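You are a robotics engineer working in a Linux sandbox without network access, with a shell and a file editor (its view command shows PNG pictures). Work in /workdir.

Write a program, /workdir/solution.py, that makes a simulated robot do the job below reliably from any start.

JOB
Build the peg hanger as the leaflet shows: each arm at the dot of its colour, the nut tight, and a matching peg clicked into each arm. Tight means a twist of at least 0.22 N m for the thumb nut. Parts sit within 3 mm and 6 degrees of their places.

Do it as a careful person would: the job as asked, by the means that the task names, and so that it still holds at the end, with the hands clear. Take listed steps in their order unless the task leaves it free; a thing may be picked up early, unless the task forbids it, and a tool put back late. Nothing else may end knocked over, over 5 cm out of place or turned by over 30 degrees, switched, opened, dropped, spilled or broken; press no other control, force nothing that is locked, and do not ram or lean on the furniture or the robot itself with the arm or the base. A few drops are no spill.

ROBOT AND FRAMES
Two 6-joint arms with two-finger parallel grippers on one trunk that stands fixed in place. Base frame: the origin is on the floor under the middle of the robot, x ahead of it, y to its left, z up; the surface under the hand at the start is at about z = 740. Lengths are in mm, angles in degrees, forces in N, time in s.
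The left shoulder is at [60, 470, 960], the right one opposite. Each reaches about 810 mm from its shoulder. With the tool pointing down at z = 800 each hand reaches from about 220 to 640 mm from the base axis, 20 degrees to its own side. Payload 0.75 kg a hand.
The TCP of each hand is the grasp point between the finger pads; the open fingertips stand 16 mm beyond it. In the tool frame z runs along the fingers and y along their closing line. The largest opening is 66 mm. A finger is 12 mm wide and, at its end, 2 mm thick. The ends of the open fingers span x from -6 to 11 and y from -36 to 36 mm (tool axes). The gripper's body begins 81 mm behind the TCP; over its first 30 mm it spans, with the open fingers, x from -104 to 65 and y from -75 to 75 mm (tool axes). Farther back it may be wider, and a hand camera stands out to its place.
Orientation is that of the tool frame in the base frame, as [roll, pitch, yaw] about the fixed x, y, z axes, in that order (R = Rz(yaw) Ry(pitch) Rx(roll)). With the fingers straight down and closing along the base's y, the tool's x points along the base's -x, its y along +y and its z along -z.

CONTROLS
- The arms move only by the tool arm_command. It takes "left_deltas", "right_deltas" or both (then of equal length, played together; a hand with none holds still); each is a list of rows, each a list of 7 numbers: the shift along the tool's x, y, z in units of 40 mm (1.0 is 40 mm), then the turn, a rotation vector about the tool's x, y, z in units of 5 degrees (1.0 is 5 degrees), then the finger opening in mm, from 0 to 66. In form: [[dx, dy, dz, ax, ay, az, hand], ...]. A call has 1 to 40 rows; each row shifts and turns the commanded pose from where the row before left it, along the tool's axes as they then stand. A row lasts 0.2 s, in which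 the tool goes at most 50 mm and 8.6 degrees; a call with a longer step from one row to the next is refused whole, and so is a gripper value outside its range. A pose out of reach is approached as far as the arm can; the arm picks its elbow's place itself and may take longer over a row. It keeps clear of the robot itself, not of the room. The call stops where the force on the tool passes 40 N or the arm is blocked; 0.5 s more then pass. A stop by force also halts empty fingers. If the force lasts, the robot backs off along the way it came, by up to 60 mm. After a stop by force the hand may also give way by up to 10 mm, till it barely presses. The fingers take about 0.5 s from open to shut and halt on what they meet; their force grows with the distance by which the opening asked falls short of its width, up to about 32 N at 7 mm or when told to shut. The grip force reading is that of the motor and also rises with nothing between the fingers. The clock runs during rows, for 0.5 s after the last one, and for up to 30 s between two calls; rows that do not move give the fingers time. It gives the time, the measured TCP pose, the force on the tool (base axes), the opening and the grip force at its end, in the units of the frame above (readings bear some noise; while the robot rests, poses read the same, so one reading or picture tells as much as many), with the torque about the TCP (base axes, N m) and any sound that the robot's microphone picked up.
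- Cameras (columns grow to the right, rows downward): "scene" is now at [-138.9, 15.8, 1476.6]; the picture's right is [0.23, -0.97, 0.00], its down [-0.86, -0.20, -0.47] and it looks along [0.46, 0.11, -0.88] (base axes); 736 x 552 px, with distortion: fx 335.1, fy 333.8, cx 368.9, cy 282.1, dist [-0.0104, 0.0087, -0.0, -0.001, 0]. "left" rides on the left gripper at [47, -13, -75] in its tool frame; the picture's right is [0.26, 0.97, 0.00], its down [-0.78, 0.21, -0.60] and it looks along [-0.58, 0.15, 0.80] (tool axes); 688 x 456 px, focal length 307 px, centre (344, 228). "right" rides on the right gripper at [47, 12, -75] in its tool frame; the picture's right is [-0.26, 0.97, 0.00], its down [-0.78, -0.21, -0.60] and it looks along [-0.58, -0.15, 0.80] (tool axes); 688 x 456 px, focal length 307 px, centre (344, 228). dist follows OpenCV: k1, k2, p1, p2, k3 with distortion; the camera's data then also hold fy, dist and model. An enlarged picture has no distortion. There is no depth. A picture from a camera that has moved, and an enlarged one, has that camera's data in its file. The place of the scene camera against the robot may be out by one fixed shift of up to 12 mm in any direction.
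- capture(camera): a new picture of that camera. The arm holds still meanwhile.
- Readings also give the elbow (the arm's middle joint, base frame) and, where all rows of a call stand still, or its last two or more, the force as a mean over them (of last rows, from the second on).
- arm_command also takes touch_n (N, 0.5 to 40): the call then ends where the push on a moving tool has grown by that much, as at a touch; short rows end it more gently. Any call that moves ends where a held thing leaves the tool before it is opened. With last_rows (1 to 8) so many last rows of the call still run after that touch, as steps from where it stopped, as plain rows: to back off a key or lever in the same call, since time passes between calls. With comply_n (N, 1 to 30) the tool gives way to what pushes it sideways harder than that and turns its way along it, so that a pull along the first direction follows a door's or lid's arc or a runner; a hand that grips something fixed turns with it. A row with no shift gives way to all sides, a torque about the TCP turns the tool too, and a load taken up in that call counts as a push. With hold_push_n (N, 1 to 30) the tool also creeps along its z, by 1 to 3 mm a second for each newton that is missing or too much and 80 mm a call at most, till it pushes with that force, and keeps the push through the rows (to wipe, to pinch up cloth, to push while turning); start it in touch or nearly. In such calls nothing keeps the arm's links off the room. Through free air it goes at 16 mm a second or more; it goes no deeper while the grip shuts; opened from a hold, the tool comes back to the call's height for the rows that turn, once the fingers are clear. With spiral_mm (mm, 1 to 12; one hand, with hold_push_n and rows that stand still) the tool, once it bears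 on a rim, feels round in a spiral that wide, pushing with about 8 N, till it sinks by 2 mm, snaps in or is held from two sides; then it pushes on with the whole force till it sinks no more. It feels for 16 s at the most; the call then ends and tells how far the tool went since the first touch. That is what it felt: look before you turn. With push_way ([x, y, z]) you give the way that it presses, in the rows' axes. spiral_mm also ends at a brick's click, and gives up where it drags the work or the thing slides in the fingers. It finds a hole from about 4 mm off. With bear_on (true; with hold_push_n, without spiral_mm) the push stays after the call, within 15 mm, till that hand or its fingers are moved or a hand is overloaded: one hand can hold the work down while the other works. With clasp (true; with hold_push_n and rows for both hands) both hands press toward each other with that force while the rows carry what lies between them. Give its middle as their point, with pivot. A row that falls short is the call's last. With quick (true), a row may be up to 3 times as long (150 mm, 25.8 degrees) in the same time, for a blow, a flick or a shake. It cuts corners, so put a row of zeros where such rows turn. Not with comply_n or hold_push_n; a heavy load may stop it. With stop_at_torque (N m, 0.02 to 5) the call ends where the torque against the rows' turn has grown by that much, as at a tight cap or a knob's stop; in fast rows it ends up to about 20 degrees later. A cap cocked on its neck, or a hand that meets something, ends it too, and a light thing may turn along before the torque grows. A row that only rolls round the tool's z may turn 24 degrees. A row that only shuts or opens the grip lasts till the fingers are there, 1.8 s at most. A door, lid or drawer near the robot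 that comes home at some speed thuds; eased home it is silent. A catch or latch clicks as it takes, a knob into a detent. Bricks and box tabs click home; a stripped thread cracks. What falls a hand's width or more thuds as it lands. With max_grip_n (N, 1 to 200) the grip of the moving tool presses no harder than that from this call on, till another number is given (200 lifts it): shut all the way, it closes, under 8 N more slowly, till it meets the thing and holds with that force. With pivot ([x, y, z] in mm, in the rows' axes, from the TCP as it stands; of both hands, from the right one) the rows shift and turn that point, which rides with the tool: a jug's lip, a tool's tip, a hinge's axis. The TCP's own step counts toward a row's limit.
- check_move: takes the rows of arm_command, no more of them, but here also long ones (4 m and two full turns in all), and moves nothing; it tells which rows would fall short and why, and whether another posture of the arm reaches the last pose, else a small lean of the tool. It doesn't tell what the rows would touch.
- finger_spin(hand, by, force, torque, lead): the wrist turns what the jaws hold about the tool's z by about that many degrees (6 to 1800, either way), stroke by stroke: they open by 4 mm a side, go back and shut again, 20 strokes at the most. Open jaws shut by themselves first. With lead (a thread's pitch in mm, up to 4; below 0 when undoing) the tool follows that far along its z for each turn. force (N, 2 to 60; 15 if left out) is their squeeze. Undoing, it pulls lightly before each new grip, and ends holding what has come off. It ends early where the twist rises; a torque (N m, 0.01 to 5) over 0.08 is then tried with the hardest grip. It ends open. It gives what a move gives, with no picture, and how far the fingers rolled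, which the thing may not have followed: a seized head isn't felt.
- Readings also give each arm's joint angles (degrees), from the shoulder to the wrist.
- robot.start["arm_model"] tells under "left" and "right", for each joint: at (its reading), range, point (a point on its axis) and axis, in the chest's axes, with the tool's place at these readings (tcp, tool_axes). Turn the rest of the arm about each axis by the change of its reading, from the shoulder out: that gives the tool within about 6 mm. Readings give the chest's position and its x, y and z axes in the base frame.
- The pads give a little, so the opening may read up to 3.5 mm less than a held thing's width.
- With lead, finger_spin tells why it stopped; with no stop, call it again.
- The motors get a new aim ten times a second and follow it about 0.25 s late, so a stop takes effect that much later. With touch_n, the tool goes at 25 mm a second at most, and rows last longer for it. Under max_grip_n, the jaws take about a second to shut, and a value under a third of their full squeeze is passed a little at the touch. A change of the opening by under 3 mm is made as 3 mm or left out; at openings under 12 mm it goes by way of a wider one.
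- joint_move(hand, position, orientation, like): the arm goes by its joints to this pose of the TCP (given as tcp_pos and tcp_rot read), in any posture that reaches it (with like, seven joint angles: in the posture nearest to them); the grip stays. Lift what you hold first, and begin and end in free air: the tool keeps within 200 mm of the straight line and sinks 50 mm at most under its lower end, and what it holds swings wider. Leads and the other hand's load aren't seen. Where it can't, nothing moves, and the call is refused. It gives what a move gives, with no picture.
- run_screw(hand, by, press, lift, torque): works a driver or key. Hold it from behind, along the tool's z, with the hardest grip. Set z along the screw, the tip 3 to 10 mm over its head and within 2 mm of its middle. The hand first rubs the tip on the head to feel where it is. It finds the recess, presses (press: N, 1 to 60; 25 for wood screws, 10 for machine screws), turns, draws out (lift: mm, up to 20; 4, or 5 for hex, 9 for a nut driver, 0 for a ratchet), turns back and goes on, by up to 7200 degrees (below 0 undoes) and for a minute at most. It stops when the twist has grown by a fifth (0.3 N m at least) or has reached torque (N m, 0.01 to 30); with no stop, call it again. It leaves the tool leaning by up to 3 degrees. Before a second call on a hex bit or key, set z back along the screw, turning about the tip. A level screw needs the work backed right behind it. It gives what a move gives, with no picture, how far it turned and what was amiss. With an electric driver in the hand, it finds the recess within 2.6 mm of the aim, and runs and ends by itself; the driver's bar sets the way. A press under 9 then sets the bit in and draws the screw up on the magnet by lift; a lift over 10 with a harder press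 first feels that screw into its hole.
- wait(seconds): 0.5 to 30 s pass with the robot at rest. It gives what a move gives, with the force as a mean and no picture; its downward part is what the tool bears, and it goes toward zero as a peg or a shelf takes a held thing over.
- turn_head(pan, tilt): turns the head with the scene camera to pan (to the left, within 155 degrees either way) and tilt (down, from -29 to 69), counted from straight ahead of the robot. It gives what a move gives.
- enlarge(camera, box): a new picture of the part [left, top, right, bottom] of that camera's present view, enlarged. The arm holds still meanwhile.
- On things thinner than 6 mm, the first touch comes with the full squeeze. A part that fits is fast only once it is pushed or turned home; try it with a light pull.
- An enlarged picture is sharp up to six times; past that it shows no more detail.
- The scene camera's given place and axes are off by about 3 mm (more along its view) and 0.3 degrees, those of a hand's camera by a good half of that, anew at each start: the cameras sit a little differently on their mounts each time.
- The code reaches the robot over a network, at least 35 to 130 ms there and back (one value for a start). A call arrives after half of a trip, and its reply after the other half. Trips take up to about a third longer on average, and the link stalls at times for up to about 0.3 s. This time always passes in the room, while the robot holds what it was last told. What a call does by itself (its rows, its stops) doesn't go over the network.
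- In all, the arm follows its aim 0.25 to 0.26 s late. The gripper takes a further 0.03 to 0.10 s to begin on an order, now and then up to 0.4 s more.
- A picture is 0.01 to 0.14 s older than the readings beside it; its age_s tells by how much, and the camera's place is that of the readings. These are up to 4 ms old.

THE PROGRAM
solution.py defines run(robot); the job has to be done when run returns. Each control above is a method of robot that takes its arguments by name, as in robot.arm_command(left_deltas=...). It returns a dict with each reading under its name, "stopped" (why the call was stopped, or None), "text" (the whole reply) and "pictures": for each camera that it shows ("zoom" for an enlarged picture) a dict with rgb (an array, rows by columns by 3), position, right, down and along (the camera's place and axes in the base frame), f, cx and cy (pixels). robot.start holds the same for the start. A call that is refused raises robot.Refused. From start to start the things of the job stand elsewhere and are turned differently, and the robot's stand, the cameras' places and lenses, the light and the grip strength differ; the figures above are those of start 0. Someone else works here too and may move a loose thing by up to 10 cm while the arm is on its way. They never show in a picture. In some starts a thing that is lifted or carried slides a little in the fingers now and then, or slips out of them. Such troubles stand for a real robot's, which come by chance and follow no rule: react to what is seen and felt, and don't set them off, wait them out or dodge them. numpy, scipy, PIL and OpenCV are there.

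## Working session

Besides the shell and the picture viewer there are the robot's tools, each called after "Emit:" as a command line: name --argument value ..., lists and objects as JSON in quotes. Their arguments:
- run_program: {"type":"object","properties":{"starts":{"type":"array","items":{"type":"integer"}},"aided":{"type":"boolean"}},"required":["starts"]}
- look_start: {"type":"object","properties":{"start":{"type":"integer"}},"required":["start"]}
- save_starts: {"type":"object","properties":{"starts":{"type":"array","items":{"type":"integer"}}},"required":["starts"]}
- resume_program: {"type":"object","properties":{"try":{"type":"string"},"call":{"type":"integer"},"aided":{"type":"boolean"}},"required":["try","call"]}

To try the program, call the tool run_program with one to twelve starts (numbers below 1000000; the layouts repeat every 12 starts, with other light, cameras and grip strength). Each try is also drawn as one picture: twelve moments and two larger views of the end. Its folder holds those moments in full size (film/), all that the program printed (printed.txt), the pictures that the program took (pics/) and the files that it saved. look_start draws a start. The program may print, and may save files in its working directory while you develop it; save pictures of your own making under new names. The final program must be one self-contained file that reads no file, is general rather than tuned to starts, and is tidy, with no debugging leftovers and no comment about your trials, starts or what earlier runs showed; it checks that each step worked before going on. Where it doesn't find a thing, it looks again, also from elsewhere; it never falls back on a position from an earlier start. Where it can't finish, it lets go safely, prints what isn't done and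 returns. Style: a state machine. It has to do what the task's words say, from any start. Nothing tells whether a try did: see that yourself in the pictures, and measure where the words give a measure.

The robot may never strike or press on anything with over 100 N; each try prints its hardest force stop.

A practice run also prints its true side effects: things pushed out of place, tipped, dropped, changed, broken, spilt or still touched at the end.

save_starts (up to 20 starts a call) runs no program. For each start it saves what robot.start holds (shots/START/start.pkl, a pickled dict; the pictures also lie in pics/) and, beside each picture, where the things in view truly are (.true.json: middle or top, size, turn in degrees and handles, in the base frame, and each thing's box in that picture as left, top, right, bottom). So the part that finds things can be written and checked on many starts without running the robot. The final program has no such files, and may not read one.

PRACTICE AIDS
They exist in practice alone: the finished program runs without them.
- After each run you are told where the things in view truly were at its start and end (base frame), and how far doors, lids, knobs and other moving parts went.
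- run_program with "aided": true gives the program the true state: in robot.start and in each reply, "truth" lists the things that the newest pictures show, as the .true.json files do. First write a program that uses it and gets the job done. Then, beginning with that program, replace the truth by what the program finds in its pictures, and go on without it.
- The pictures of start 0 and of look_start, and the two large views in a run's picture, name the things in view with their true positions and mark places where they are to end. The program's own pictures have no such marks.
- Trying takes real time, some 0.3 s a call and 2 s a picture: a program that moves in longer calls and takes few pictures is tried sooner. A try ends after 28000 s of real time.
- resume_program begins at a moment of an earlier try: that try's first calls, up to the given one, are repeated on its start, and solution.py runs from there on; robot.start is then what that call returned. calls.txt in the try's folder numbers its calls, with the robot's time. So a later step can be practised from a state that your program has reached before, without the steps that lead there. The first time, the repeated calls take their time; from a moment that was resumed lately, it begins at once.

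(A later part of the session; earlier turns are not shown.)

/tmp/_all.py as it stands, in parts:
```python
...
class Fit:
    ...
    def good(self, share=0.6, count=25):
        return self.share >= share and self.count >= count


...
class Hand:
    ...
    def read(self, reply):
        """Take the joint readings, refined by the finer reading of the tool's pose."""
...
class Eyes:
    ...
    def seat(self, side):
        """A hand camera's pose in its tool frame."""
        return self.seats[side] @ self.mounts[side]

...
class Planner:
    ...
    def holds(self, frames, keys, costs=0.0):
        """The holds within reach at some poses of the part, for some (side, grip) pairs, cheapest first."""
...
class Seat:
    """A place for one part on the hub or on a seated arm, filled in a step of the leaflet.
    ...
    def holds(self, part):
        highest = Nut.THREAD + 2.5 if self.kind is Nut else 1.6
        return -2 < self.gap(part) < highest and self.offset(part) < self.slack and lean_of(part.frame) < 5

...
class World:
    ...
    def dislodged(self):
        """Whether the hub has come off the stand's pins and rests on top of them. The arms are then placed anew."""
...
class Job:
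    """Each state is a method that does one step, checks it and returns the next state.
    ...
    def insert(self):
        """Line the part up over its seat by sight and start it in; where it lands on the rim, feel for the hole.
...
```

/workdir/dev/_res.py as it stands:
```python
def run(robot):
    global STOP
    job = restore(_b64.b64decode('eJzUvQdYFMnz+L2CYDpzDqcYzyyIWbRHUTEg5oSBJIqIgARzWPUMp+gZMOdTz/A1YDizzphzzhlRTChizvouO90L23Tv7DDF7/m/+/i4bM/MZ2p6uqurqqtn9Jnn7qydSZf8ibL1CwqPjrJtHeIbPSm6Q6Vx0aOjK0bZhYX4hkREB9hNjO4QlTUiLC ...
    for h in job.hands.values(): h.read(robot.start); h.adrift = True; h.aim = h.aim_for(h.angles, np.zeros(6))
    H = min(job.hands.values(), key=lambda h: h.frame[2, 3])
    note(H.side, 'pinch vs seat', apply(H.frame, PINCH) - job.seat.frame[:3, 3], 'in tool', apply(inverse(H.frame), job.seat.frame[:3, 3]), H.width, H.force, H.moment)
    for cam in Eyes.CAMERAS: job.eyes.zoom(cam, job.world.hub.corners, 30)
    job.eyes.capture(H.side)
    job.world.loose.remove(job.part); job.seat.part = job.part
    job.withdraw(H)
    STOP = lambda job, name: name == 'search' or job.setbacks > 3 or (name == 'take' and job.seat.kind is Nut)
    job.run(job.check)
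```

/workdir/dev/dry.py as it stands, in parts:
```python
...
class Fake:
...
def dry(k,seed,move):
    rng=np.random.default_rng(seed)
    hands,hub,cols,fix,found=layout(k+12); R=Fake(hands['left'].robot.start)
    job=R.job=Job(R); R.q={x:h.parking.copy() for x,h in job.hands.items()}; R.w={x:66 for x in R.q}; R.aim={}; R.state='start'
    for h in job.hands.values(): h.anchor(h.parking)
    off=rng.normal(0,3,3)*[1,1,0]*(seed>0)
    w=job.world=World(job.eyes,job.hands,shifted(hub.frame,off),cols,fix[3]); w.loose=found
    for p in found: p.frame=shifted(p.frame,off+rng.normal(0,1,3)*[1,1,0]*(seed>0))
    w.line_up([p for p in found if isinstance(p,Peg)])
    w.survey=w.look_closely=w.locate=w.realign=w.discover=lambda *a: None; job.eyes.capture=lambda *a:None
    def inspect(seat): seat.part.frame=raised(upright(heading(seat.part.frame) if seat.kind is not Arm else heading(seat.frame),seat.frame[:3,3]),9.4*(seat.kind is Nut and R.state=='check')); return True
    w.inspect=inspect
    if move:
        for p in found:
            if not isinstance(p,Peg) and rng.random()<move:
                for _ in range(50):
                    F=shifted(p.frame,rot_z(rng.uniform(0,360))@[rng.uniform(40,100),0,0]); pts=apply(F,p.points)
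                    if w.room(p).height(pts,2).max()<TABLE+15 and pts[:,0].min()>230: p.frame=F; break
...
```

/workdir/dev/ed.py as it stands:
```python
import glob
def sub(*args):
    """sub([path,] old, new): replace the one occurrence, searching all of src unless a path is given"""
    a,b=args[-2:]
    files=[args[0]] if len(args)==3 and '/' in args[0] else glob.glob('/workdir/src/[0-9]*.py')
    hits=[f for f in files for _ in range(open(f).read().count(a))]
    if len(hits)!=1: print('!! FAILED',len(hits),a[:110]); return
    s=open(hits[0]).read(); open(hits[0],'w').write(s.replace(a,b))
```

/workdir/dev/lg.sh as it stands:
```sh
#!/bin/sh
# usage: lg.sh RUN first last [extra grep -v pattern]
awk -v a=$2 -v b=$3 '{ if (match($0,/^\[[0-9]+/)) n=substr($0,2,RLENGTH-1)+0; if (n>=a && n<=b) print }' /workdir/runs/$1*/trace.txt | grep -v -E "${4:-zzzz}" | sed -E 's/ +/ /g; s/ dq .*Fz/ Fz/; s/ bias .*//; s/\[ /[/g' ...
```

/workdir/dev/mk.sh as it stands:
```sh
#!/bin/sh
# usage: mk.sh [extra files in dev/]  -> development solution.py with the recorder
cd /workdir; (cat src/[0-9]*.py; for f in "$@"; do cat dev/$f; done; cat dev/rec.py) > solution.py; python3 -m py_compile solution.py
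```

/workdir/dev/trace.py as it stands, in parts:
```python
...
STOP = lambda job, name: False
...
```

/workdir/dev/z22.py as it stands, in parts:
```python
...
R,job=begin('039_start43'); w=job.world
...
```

```bash
cd /workdir && cat > /tmp/e5.py <<'EOF'
import sys; sys.path.insert(0,'/workdir/dev')
from ed import sub
sub('''        if not self.world.inspect(seat):
            seat.part = None
        seat.done = seat.part is not None and seat.holds(seat.part)
        return seat.done
''','''        there = self.world.inspect(seat)
        seat.done = there and seat.holds(seat.part)
        if not there and not self.world.dislodged():
            seat.part = None
        return seat.done
''')
sub('return fit.good(0.42)','return fit.good(0.38)')
EOF
python3 /tmp/e5.py; for d in runs/03[6-9]*; do echo "## $d: $(grep -v 'real time' $d/printed.txt | cut -c1-75 | tr '\n' '|')"; done; cd dev; export OMP_NUM_THREADS=1 OPENBLAS_NUM_THREADS=1; sed -i 's/w.survey=w.look_closely=w.locate=w.realign=w.discover=/w.survey=w.look_closely=w.locate=w.realign=w.discover=w.dislodged=/' dry.py; time (python3 dry.py 0,1,2,3,4,5 1-1 > /tmp/a.txt 2>&1 & python3 dry.py 6,7,8,9,10,11 1-1 > /tmp/b.txt 2>&1; wait); cat /tmp/a.txt /tmp/b.txt | grep -v straighten
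```

```text
## runs/036_start31: Setback: the yellow arm is not where it was|The peg hanger is built.|
## runs/036_start33: Setback: the red arm is not where it was|No red arm is in sight and within reach.|Setback: the yellow arm is not where it was|Setback: the red peg is not where it was|The peg hanger is built.|
## runs/036_start35: Setback: the red arm is not where it was|Setback: the blue peg is not where it was|Setback: the yellow peg has slipped in the right hand|The peg hanger is built.|
## runs/036_start36: Setback: the red peg sits too askew in the left hand|The peg hanger is built.|
## runs/037_start37: The peg hanger is built.|
## runs/037_start50: Setback: the green arm sits too askew in the left hand|Setback: the left hand missed the red arm|Setback: the blue arm is not where it was|The peg hanger is built.|
## runs/037_start56: The peg hanger is built.|
## runs/037_start58: Setback: the right hand was stopped in row 8 (right hand): the held thing l|Setback: the right hand cannot reach that far|The peg hanger is built.|
## runs/038_start39: Setback: the red arm is not where it was|The peg hanger is built.|
## runs/038_start40: Setback: the red arm is not where it was|The peg hanger is built.|
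## runs/038_start41: The peg hanger is built.|
## runs/038_start42: Setback: the left hand cannot reach that far|The peg hanger is built.|
## runs/039_start43: Setback: the red arm is not where it was|Setback: the dark disc is not home|Setback: the dark disc is not where it was|Setback: the dark disc is not home|Setback: the dark disc is not where it was|Setback: the dark disc is not home|Setback: the dark disc sits too askew in the right hand|No dark disc is in sight and within reach.|No dark disc is in sight and within reach.|Not done: dark disc (step 4), teal nut (step 5), green peg (step 6), red pe|
## runs/039_start45: Setback: the yellow arm is not where it was|Setback: the red peg is not where it was|The peg hanger is built.|
## runs/039_start48: No red peg is in sight and within reach.|No red peg is in sight and within reach.|Not done: red peg (step 6), yellow peg (step 7), blue peg (step 7), blue pe|
## runs/039_start59: Setback: the teal nut has slipped in the right hand|No teal nut is in sight and within reach.|No teal nut is in sight and within reach.|Not done: teal nut (step 5), green peg (step 6), red peg (step 6), red peg |
layout 0 seed 1 done 18 calls 452 rows 2404 far 0
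layout 1 seed 1 done 18 calls 458 rows 2471 far 0
layout 2 seed 1 done 18 calls 449 rows 2397 far 0
     skew green arm L(38,7 az-35 t30 b34 w39 c6.8) skew40
layout 3 seed 1 done 18 calls 462 rows 2444 far 0
layout 4 seed 1 done 18 calls 428 rows 2295 far 0
layout 5 seed 1 done 18 calls 442 rows 2339 far 0
layout 6 seed 1 done 18 calls 451 rows 2418 far 0
layout 7 seed 1 done 18 calls 439 rows 2373 far 0
layout 8 seed 1 done 18 calls 472 rows 2578 far 0
     skew green arm L(53,7 az-37 t40 b45 w29 c5.6) skew40
layout 9 seed 1 done 18 calls 485 rows 2678 far 0
     skew green arm L(53,7 az-71 t30 b45 w48 c5.7) skew40
layout 10 seed 1 done 18 calls 474 rows 2588 far 0
     skew green arm L(53,7 az-14 t31 b38 w37 c5.3) skew28
     skew blue arm L(53,7 az-23 t42 b33 w28 c10.7) skew54
layout 11 seed 1 done 18 calls 455 rows 2474 far 0
     skew green arm L(66,7 az-4 t30 b39 w40 c5.3) skew28
real	1m3.773s
user	1m55.642s
sys	0m3.164s
```

```bash
cd /workdir/dev && python3 - <<'EOF'
s=open('z22.py').read()
s=s.replace("    STOP = lambda job, name: name == 'search' or job.setbacks > 3 or (name == 'take' and job.seat.kind is Nut)\n",
'''    STOP = lambda job, name: name == 'search' or job.setbacks > 3 or name == 'screw'
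    count, old_choose, old_take, old_plugged, used = [0], Job.choose, Job.take, Seat.plugged, []
    def choose(self):
        d = next(s for s in self.world.seats if s.kind is Disc)
        if d.done and count[0] < 5:
            count[0] += 1; d.done = False; self.failed = list(used)
        out = old_choose(self)
        if self.holds: used.extend([self.holds[0].key] * 2)
        return out
    def take(self):
        if count[0] > 1 and self.seat.kind is Disc: Seat.plugged = lambda s, p: False
        try: return old_take(self)
        finally: Seat.plugged = old_plugged
    Job.choose, Job.take = choose, take
''')
open('z25.py','w').write(s)
EOF
python3 z25.py >/dev/null; tail -22 _res.py | cut -c1-120
```

```text
    for h in job.hands.values(): h.read(robot.start); h.adrift = True; h.aim = h.aim_for(h.angles, np.zeros(6))
    H = min(job.hands.values(), key=lambda h: h.frame[2, 3])
    note(H.side, 'pinch vs seat', apply(H.frame, PINCH) - job.seat.frame[:3, 3], 'in tool', apply(inverse(H.frame), job.
    for cam in Eyes.CAMERAS: job.eyes.zoom(cam, job.world.hub.corners, 30)
    job.eyes.capture(H.side)
    job.world.loose.remove(job.part); job.seat.part = job.part
    job.withdraw(H)
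    STOP = lambda job, name: name == 'search' or job.setbacks > 3 or name == 'screw'
    count, old_choose, old_take, old_plugged, used = [0], Job.choose, Job.take, Seat.plugged, []
    def choose(self):
        d = next(s for s in self.world.seats if s.kind is Disc)
        if d.done and count[0] < 5:
            count[0] += 1; d.done = False; self.failed = list(used)
        out = old_choose(self)
        if self.holds: used.extend([self.holds[0].key] * 2)
        return out
    def take(self):
        if count[0] > 1 and self.seat.kind is Disc: Seat.plugged = lambda s, p: False
        try: return old_take(self)
        finally: Seat.plugged = old_plugged
    Job.choose, Job.take = choose, take
    job.run(job.check)
```

Emit:
resume_program --try "039_start43" --call 358

```text
start 43: the program ran to its end; ended at 667 s after 188 calls; force stops 0; side effects: none; picture: runs/043_start43/film.png
truly, at the start (base frame, mm): hanger arm middle [578.0, 228.0, 749.0], turned 180.0 degrees; hanger arm middle [394.0, 164.0, 749.0], turned -5.0 degrees; hanger arm middle [401.0, 406.0, 749.0], turned -138.0 degrees; hanger arm middle [623.0, 284.0, 749.0], turned 13.0 degrees; hanger arm middle [442.0, 283.0, 749.0], turned 3.0 degrees; hanger arm middle [587.0, 420.0, 749.0], turned -40.0 degrees; hanger arm middle [723.0, 195.0, 749.0], turned -5.0 degrees; hanger arm middle [443.0, 245.0, 749.0], turned -1.0 degrees; clamping disc middle [295.0, -51.0, 744.0], turned 170.0 degrees; swivel peg middle [489.0, -268.0, 785.0], turned -101.0 degrees; swivel peg middle [535.0, -327.0, 785.0], turned -101.0 degrees; swivel peg middle [508.0, -174.0, 785.0], turned -101.0 degrees; swivel peg middle [554.0, -232.0, 785.0], turned -101.0 degrees; swivel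 peg middle [563.0, -185.0, 785.0], turned -101.0 degrees; swivel peg middle [499.0, -221.0, 785.0], turned -101.0 degrees; swivel peg middle [544.0, -279.0, 785.0], turned -101.0 degrees
truly, at the end (base frame, mm): hanger arm middle [520.0, 76.0, 828.0], turned 90.0 degrees; hanger arm middle [467.0, 54.0, 828.0], turned 135.0 degrees; hanger arm middle [595.0, 1.0, 828.0], turned -1.0 degrees; hanger arm middle [467.0, -52.0, 828.0], turned -135.0 degrees; hanger arm middle [520.0, -74.0, 828.0], turned -90.0 degrees; hanger arm middle [573.0, -52.0, 828.0], turned -46.0 degrees; hanger arm middle [445.0, 1.0, 828.0], turned -179.0 degrees; hanger arm middle [573.0, 54.0, 828.0], turned 44.0 degrees; clamping disc middle [520.0, 1.0, 837.0], turned -180.0 degrees; swivel peg middle [489.0, -268.0, 785.0], turned -101.0 degrees; swivel peg middle [535.0, -327.0, 785.0], turned -101.0 degrees; swivel peg middle [508.0, -174.0, 785.0], turned -101.0 degrees; swivel peg middle [554.0, -232.0, 785.0], turned -101.0 degrees; swivel peg middle [563.0, -185.0, 785.0], turned -101.0 degrees; swivel peg middle [499.0, -221.0, 785.0], turned -101.0 degrees; swivel peg middle [544.0, -279.0, 785.0], turned -101.0 degrees
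Setback: the dark disc is not home
real time 482
```

```bash
cd /workdir && sh dev/lg.sh 043_start43 12 200 " fit | nudge \[| follow" | cut -c1-125
```

```text
[12 474s 20r] == reseat
[21 486s 30r] fingers 12.0 12.2 [-0.21 0.03 -0.21 0.03 0.04 -0.01] 0.0
[28 492s 53r] fingers 22.0 22.0 [-0.24 0.48 -0.61 0.14 0.14 -0.04] 0.07
[32 496s 60r] realigned [1.63 1.14 0.74 1.17 1.12 1.02 1.51 0.67] sway [0.67 1.56 1.31 2.03 0.58 1.45 1.09 0.1 ] hub [519.63 
[32 496s 60r] == recover
[36 496s 64r] inspected True dark disc gap -0.29 off 0.4 turn [-0.18 0. 0.49]
[36 496s 64r] == survey
[38 496s 66r] == choose
[38 496s 66r] == take dark disc 1 R(0,6 az45 t39 b59) R(0,6 az45 t40 b60)
[48 512s 78r] turn 55.9 -0.01 
[48 512s 78r] fingers 0 55.9 [1.13 -0.4 0.78 -0.23 0.01 0.05] -0.01
[48 512s 78r] == lower
[48 512s 78r] == let_go
[49 514s 82r] fingers 66.0 65.7 [-0.22 -0.26 -0.2 -0.08 0.12 -0.04] 0.03
[51 519s 85r] == check
[54 519s 88r] inspected True dark disc gap -0.16 off 0.39 turn [-0.41 -0.03 -1.45]
[54 519s 88r] == choose
[54 519s 88r] == take dark disc 1 L(0,6 az-46 t40 b61) L(0,6 az-44 t40 b61)
[62 530s 99r] turn 55.9 -0.03 
[62 530s 99r] fingers 0 55.9 [-1.27 -0.41 -0.74 0.06 0.1 -0.3 ] -0.03
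[62 530s 99r] == insert
[65 533s 106r] located tip [-0.23 -0.5 44.62] turn [0.39 0.07 0.33]
[69 535s 110r] located tip [0.12 0.07 31.47] turn [-0.12 0.3 -0.39]
[73 539s 115r] nudge! [0.09 -1.7 3.86 -0.13 -0.09 -0.08] Fz 2.3 
[74 540s 118r] nudge! [1.21 -1.23 5.16 -0.16 -0.15 0.1 ] Fz 3.0 
[75 548s 138r] feel [1.47 -1.19 -26.17 0.34 0.53 -0.57] it sank and bears again, or is held from two sides; the comm 
[75 548s 138r] == let_go
[76 549s 140r] fingers 66.0 66.1 [0.7 -0.92 0.84 -0.31 -0.25 -0.01] -0.02
[80 556s 147r] == check
[83 556s 149r] inspected True dark disc gap -0.23 off 3.58 turn [0.24 -0.29 0.59]
[83 556s 149r] == choose
[83 556s 149r] == take dark disc 0 R(0,6 az15 t48 b59) R(0,6 az22 t47 b62)
[89 566s 161r] turn 55.9 0.1 
[89 566s 161r] fingers 0 55.9 [0.38 1.84 0.1 0.34 -0.19 0.4 ] 0.1
[89 566s 161r] == insert
[92 568s 168r] located tip [-2.6 1.78 42.2 ] turn [-0.15 0.09 7.68]
[96 571s 173r] located tip [1.12 -0.66 33.41] turn [0.28 -0.43 7.75]
[98 574s 176r] nudge! [-0.28 -1.04 -1.45 -0.04 -0.18 0.31] Fz 2.7 
[100 574s 178r] located tip [-0.86 -1.33 21.3 ] turn [-0.01 -0.22 7.8 ]
[100 574s 178r] == let_go
[101 576s 201r] fingers 66.0 66.1 [-0.11 -0.92 -0.65 -0.21 0.15 -0.2 ] 0.15
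[103 582s 213r] == check
[106 582s 218r] inspected True dark disc gap -0.18 off 0.52 turn [-0.02 -0.27 6.92]
[106 582s 218r] == choose
[106 582s 218r] == take dark disc 0 L(0,6 az-68 t48 b64) L(0,6 az-67 t48 b63)
[114 593s 244r] turn 55.9 0.13 
[114 593s 244r] fingers 0 55.9 [-0.16 0.12 -0.29 -0.04 0.1 0.07] 0.13
[114 593s 244r] == insert
[117 596s 259r] located tip [3.08 1.84 43.13] turn [0.58 -0.94 7.66]
[121 598s 268r] located tip [0.28 1.3 32.29] turn [0.2 -0.11 7.69]
[125 602s 281r] nudge! [0.88 1.23 0.4 -0.03 -0.24 0.23] Fz 3.5 
[127 602s 285r] located tip [0.3 0.75 23.81] turn [-0.16 -0.01 7.77]
[127 602s 285r] == let_go
[128 604s 288r] fingers 66.0 66.1 [-0.18 0.28 -1.82 0.12 0.16 0.07] 0.06
[130 608s 296r] == check
[133 608s 300r] inspected True dark disc gap -0.22 off 0.7 turn [-0.04 -0.39 8.32]
[133 608s 300r] == choose
[133 608s 301r] == take dark disc 0 L(0,6 az-6 t48 b53) L(0,6 az-14 t48 b59)
[141 621s 330r] turn 55.9 -0.06 
[141 621s 330r] fingers 0 55.9 [0.17 -1.5 0.25 -0.03 -0.23 -0.44] -0.06
[141 621s 330r] == insert
[144 623s 345r] located tip [-2.16 -1.06 43.16] turn [0.3 0.88 0.42]
[148 626s 354r] located tip [0.35 0.48 33.34] turn [-0.35 -0.14 0.09]
[151 629s 363r] nudge! [0.06 0.28 1.49 0.05 -0.27 0.04] Fz 3.2 
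[153 629s 368r] located tip [0.16 0.64 24.19] turn [-0.06 -0.04 0.33]
[153 629s 368r] == let_go
[154 631s 373r] fingers 66.0 66.1 [-0.01 0.26 -1.7 -0. 0.27 -0.12] 0.05
[156 636s 383r] == check
[159 636s 387r] inspected True dark disc gap -0.26 off 1.38 turn [0.18 -0.29 0.26]
[159 636s 387r] == choose
[159 636s 387r] == take teal nut 0 R(1,9 az57 t38 b121) R(1,9 az45 t38 b56)
[167 647s 407r] turn 35.0 -0.04 
[167 647s 407r] fingers 0 35.0 [0.92 0.46 0.22 0.14 -0.1 -0.05] -0.04
[167 647s 407r] == insert
[170 651s 423r] located tip [-1.77 -2.74 37.24] turn [0.84 0.2 22.46]
[174 654s 432r] located tip [1.07 1.73 25.29] turn [0.27 -0.2 22.81]
[178 658s 446r] nudge! [0.49 0.55 2.69 -0.74 0.55 0.22] Fz 1.6 
[179 659s 454r] nudge! [0.74 1.12 0.98 -0.85 0.56 0.29] Fz 0.2 
[181 659s 458r] located tip [0.57 0.87 13.41] turn [-0.37 0.93 22.75]
[181 659s 458r] == lower
[182 660s 464r] nudge! [1.22 0.67 2.16 -0.26 0.42 -0.12] Fz 6.0 
[182 660s 464r] == let_go
[183 662s 473r] fingers 47.5 47.9 [0.27 -0.03 -0.11 0.39 0.29 -0.42] -0.01
[185 667s 482r] == check
[188 667s 486r] inspected True teal nut gap 9.51 off 0.21 turn [1.14 1.21 21.39]
[188 667s 486r] == choose
[188 667s 486r] == screw
real time 482
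```

```bash
cd /workdir && sh dev/lg.sh 043_start43 80 93 | cut -c1-125; cat dev/show.py | head -30
```

```text
[80 556s 147r] == check
[81 556s 147r] fit s hub 40 0.0 0 [0. 0. 0. 0. 0. 0.]
[82 556s 148r] fit l hub 40 0.0 0 [0. 0. 0. 0. 0. 0.]
[83 556s 149r] fit r hub 40 0.0 0 [0. 0. 0. 0. 0. 0.]
[83 556s 149r] fit s+l+r dark 192 0.6 228 [2.57 -2.5 -0.23 0.25 -0.29 1.08]
[83 556s 149r] fit s+l+r dark 192 0.58 197 [-0.83 0.85 -1.08 0.36 -0.37 -0.03]
[83 556s 149r] fit s+l+r dark 192 0.58 207 [2.61 -2.47 -5.25 0.16 -0.23 -0.04]
[83 556s 149r] fit s+l+r dark 192 0.14 66 [1.47 -0.15 -4.14 1.24 -1.78 -1.37]
[83 556s 149r] fit s+l+r dark 192 0.1 45 [1.9 -1.57 -0.89 0.87 -0.19 -1.17]
[83 556s 149r] inspected True dark disc gap -0.23 off 3.58 turn [0.24 -0.29 0.59]
[83 556s 149r] == choose
[83 556s 149r] == take dark disc 0 R(0,6 az15 t48 b59) R(0,6 az22 t47 b62)
[84 561s 153r] follow 17 [-0.42 -3.1 -3.17 -0.19 0.44 0.13]
[85 561s 153r] fit r dark 192 0.62 96 [-0.34 0.74 0.15 -0.31 0.25 -0.42]
[86 563s 155r] follow 4 [-3.8 -2.21 -5.45 -0.74 0.49 0.27]
[87 564s 155r] nudge [-0.97 0.37 0.86 0.38 -0.2 0.35] Fz 2.9 
[88 564s 156r] nudge [-0.26 0.06 0.31 0.35 -0.13 0.33] Fz 2.7 
[89 566s 161r] turn 55.9 0.1 
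[89 566s 161r] fingers 0 55.9 [0.38 1.84 0.1 0.34 -0.19 0.4 ] 0.1
[89 566s 161r] == insert
[90 568s 166r] follow 8 [-3.14 0.09 -1.02 0.09 0.05 0.26]
[91 568s 167r] fit s hub 40 0.91 51 [0.2 -1.42 0. 0. -0. -0.01]
[92 568s 168r] fit l hub 40 0.9 75 [-0.2 -0.21 -0.1 -0.05 0.07 0. ]
[92 568s 168r] fit s+l dark 192 0.8 107 [0.78 0.14 -0.78 -0.24 0.06 -0.09]
[92 568s 168r] located tip [-2.6 1.78 42.2 ] turn [-0.15 0.09 7.68]
[93 570s 170r] follow 2 [-1.86 -0.13 -0.9 -0.11 0.12 0.21]
# usage: show.py run [call ...]  -> overlays of the logged fits (best of each shape)
from common import *
d=glob.glob('/workdir/runs/'+sys.argv[1]+'*')[0]; C=calls(d); L=pickle.load(open(d+'/log.pkl','rb'))
ims=[]
for c in map(int,sys.argv[2:]):
    best={}
    for f in [l for l in L if l['kind']=='fit' and l['call']==c]:
        key=(f['colour'],f['n'])
        if key not in best or f['share']>best[key]['share']: best[key]=f
    im=callview(C,c).rgb.astype(np.uint8)[:,:,::-1].copy()
    for f,col in zip(best.values(),[(255,0,255),(255,255,0),(0,128,255)]*5):
        for p in f['pixels']: cv2.circle(im,tuple(int(x) for x in p*16),14,col,-1,cv2.LINE_AA,4)
    cv2.putText(im,str(c),(5,22),0,.7,(0,0,255),2); ims.append(cv2.resize(im,(688,round(im.shape[0]*688/im.shape[1])))[:516])
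sheet(ims,2 if len(ims)<5 else 3,sc=1 if len(ims)<5 else .75)
```

```bash
cd /workdir && ls && wc -l src/*.py && cat src/60_world.py
```

```text
__pycache__
dev
m1.png
m2.png
m3.png
m_scene.png
pics
runs
shots
solution.py
src
src_v1
src_v2
src_v3
src_v4
src_v5
src_v6
src_v7
start0
   128 src/00_head.py
   353 src/10_vision.py
    63 src/15_gripper.py
   196 src/20_parts.py
    33 src/25_room.py
    81 src/30_links.py
   133 src/35_finding.py
   281 src/40_hand.py
    80 src/45_eyes.py
   258 src/50_planning.py
   214 src/60_world.py
   507 src/70_job.py
  2327 total


# ---------------------------------------------------------------- what is where

class World:
    """The fixtures, the seats and the loose parts, as the cameras last showed them."""

    PLATFORM = Thing(Shape([box((-200, 185), (-700, 700), (TABLE, 865))]), np.eye(4))
    PLAY = (1.5, 1.5, 0.05, 0.1, 0.1, 2)
    SLIPS = [pose(rot_y(pivot), (x, 0, z)) for pivot in (0, 6, -6, 12, -12, 20, -20, 30, -30, 42, -42)
             for x in (0, 4, -4, 9, -9) for z in (0, 4, -4, 9, -9)]

    def __init__(self, eyes, hands, hub, colours, leaflet):
        self.eyes, self.hands = eyes, hands
        self.hub, self.stand = Thing(hub_shape(colours), hub), Thing(stand_shape(), hub)
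        self.leaflet, self.rack = leaflet and Thing(*leaflet), None
        self.seats, self.loose, self.disturbed = seats_on(self.hub, colours), [], False

    @property
    def parts(self):
        return self.loose + [seat.part for seat in self.seats if seat.part]

    @property
    def nut(self):
        return next(seat for seat in self.seats if seat.kind is Nut)

    @property
    def arms(self):
        return [seat for seat in self.seats if seat.kind is Arm]

    def items(self, *without):
        things = [self.PLATFORM, self.hub, self.stand, self.leaflet, self.rack] + self.parts
        return [thing.item for thing in things if thing and thing not in without]

    def room(self, *without):
        return Room(self.items(*without, *(hand.load for hand in self.hands.values())))

    def urgency(self, part):
        """A peg near the stand is best taken early, before seated ones get in the hand's way."""
        return max(240 - norm((part.middle - self.stand.middle)[:2]), 0) / 12 * isinstance(part, Peg)

    def hand_bodies(self, view):
        return [item for side, hand in self.hands.items() for item in hand.bodies[:2 if side == view.camera else None]]

    def blockers(self, view, *without):
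        """Everything that may hide a part from a camera."""
        return self.items(self.leaflet, *without) + self.hand_bodies(view)

    def ground(self, view, pixel):
        """The height of the surface on which a part seen at a pixel would lie."""
        for thing, height in ((self.stand, HUB_TOP + STAND_FLOOR), (self.rack, RACK_TOP)):
            below = view.on_plane(pixel, height + 6) - 11 * UP
            if thing and thing.shape.distance(apply(inverse(thing.frame), below)) < 0:
                return height
        return TABLE

    def refit(self, view, thing, sigmas, start=None, reaches=(3.0, 1.5, 0.8, 0.5)):
        """Fit a thing near a pose that is off by about these sigmas."""
        start = thing.frame if start is None else start
        sights = [(view, self.blockers(view, thing))]
        return fit_shape(sights, thing.shape, start, thing.loosely(start, sigmas), reaches)

    def survey(self, sign):
        """Look over the left (1) or right (-1) half of the table for loose parts."""
        corners = [(x, sign * y, TABLE) for x, far in ((230, 540), (840, 580)) for y in (-50, far)]
        view = self.eyes.zoom("scene", np.array(corners), 0)
        for part in list(self.loose):
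            if view.inside(view.pixels(part.corners)).all():
                start = part.frame
                fit = self.refit(view, part, (4, 4, 4, 0.5, 0.5, 2), reaches=(4.0, 2.0))
                if not fit.good(0.4, 15) or norm(level_with(view, part, fit.frame, start)[:3, 3] - start[:3, 3]) > 7:
                    self.loose.remove(part)
        self.discover(view)

    def discover(self, view):
        """Add the parts that a picture shows and that are not yet known."""
        known = [(Shape([lathe([(46, STAND_FLOOR), (46, 0)])]), self.hub.frame)] + self.items(self.stand, self.rack)
        found = find_parts(view, self.ground, self.blockers(view), known, 0.15 if self.disturbed else 0.4)
        self.loose += found
        self.line_up([part for part in found if isinstance(part, Peg) and lean_of(part.frame) < 10])

    def line_up(self, pegs):
        """Pegs stand with their jaws along the rack, whose place and direction follow from theirs."""
        if self.rack is None and len(pegs) > 4:
            places = np.array([peg.frame[:3, 3] for peg in pegs])
            yaw = min(range(180), key=lambda yaw: np.ptp(places @ rot_z(yaw)[:, 1]))
            local = places @ rot_z(yaw)
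            (left, near, _), (right, far, _) = local.min(0) - 25, local.max(0) + 25
            self.rack = Thing(Shape([box((left, right), (near, far), (TABLE, RACK_TOP - 2))]), upright(yaw, (0, 0, 0)))
        for peg in pegs:
            peg.frame = upright(heading((self.rack or peg).frame), [*peg.frame[:2, 3], RACK_TOP])

    def close_fit(self, view, part, frame):
        """Fit a part near a pose, in a picture from close by. A fit that strays in height counts for less."""
        blockers = self.blockers(view, part)
        start = slide_search(view, part.shape, frame, 14, blockers)[0]
        if part.settled(frame):
            sigmas = (6, 6, 1 if isinstance(part, Peg) else 2.5, 0.6, 0.6, 6)
            fit = self.refit(view, part, sigmas, level_with(view, part, start, frame))
        else:
            fit = self.refit(view, part, (3, 3, 3, 4, 4, 4), start)
        fit.share *= ramp(abs(part.bottom(fit.frame) - part.bottom(frame)), 22, 9)
        return fit

    def look_closely(self, hand, part):
        """Measure a part that a hand is about to take with that hand's camera."""
        view = self.eyes.zoom(hand.side, part.corners, 14)
        fit = self.close_fit(view, part, part.frame)
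        if part.toppled and not fit.good(0.85) and not any(other.load for other in self.hands.values()):
            rival = max((self.close_fit(view, part, frame) for frame in part.rolled()), key=lambda fit: fit.share)
            if rival.good(max(fit.share + 0.05, 0.6)) and norm(unrot(rival.frame[:3, :3] @ fit.frame[:3, :3].T)) > 45:
                part.frame = rival.frame
                raise Setback(f"the {part.name} lies otherwise than it seemed")
        if not fit.good(0.55):
            raise Setback(f"the {part.name} is not where it was")
        part.frame = fit.frame

    def realign(self):
        """Measure the seated arms again: they have play in their slots, and so has the hub in the stand."""
        view = self.eyes.zoom("scene", self.stand.corners, 0)
        for seat in self.seats:
            if seat.kind is Peg:
                arm, hub = seat.host, self.hub.frame
                starts = [hub @ pose(rot_z(yaw)) @ inverse(hub) @ arm.frame for yaw in (0, 3, -3, 6, -6)]
                fit = max((self.refit(view, arm, self.PLAY, start) for start in starts), key=lambda fit: fit.share)
                arm.frame = fit.frame if fit.good(0.55) else arm.frame
                if seat.done:
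                    seat.part.frame = upright(heading(seat.part.frame), seat.frame[:3, 3])
        self.hub.frame = self.hub_by_necks()

    def hub_by_necks(self):
        """The pose of the hub, which the disc hides, as the necks of the arms in its slots give it."""
        necks = np.array([apply(seat.part.frame, Arm.NECK) for seat in self.arms])
        middle = necks.mean(0)
        turn = np.mean([wrap(bearing(neck - middle) - heading(seat.frame)) for neck, seat in zip(necks, self.arms)])
        return upright(heading(self.hub.frame) + turn, (*middle[:2], self.hub.frame[2, 3]))

    def dislodged(self):
        """Whether the hub has come off the stand's pins and rests on top of them. The arms are then placed anew."""
        if not all(seat.done for seat in self.arms):
            return False
        view = self.eyes.zoom("scene", self.stand.corners, 0)
        evidence = [Evidence([(view, [])], seat.part.shape) for seat in self.arms]

        def support(frames):
            return sum(each(frame) for each, frame in zip(evidence, frames))

        def layout(yaw, lift=0, droop=0):
            return [self.hub.frame @ upright(yaw, lift * UP) @ seat.local @ pose(rot_y(droop)) for seat in self.arms]

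        frames = max((layout(yaw, STAND_PINS, droop) for yaw in range(-22, 23) for droop in (0, 8)), key=support)
        if support(frames) <= 1.3 * max(0, *(support(layout(yaw)) for yaw in (-2, 0, 2))):
            return False
        for seat, frame in zip(self.arms, frames):
            seat.part.frame = frame
        return True

    def watch(self, seat, part, cameras):
        """Pictures of a part at its seat, with the seat's host measured anew and each camera lined up on it."""
        host, sights = seat.host, []
        for camera in cameras:
            view = self.eyes.zoom(camera, np.vstack([part.corners, host.corners]), 10)
            if camera == "scene":
                fit = self.refit(view, host, self.PLAY)
                host.frame = fit.frame if fit.good(0.55) else host.frame
            else:
                start = slide_search(view, host.shape, host.frame, 6, self.blockers(view, host))[0]
                fit = self.refit(view, host, (2, 2, 2, 0.2, 0.2, 0.3), start)
                if fit.good(0.5):
                    anchor = apply(inverse(host.frame), seat.frame[:3, 3])
                    view.frame = shifted(view.frame, seat.frame[:3, 3] - apply(fit.frame, anchor))
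                elif self.hands[camera].load:
                    continue
                else:
                    view.doubt = 1.2
            sights.append((view, self.blockers(view, part)))
        return sights

    def locate(self, hand, seat):
        """Measure a load over its seat from the head and from the other hand; it may have slid or swung in the grip."""
        part, pinch = hand.load, hand.frame @ pose(None, PINCH)
        if not hand.gripping:
            raise Setback(f"the {part.name} has fallen")
        sights = self.watch(seat, part, [camera for camera in Eyes.CAMERAS if camera != hand.side or seat.kind is Peg])

        def refine(start):
            return fit_shape(sights, part.shape, start, about(inverse(start) @ pinch, (2, 1, 2, 1.2, 4, 1.2)))

        fit = refine(part.frame)
        if not fit.good(0.62) and not seat.plugged(part):
            evidence = Evidence(sights, part.shape)
            starts = sorted((pinch @ slip @ inverse(pinch) @ part.frame for slip in self.SLIPS), key=evidence)
            slipped = max(map(refine, starts[-3:]), key=lambda fit: fit.share * evidence(fit.frame))
            if slipped.share * evidence(slipped.frame) > 1.15 * fit.share * evidence(fit.frame):
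                fit = slipped
        if not fit.good(0.36):
            raise Setback(f"the {part.name} has slipped in the {hand.side} hand")
        hand.hold, part.frame = inverse(hand.frame) @ fit.frame, fit.frame

    def inspect(self, seat):
        """Measure the part in a seat with all cameras. Returns whether it is there at all."""
        part, fits = seat.part, []
        sights = self.watch(seat, part, Eyes.CAMERAS)
        home = seat.frame if seat.kind is Arm else upright(heading(part.frame), seat.frame[:3, 3])
        starts = [home, part.frame, *(raised(home, gap) for gap in (5, seat.entry / 2, seat.entry))]
        if seat.kind is Nut:
            starts = [start @ pose(rot_z(yaw)) for start in (part.frame, *starts[2:], home) for yaw in (0, 15, 30)]
        for start in starts:
            fits.append(fit_shape(sights, part.shape, start, part.loosely(start, (1.5, 1.5, 4, 3, 3, 4))))
            if fits[-1].good(0.65):
                break
        fit = max(fits, key=lambda fit: fit.share)
        part.frame = fit.frame
        return fit.good(0.38)
```

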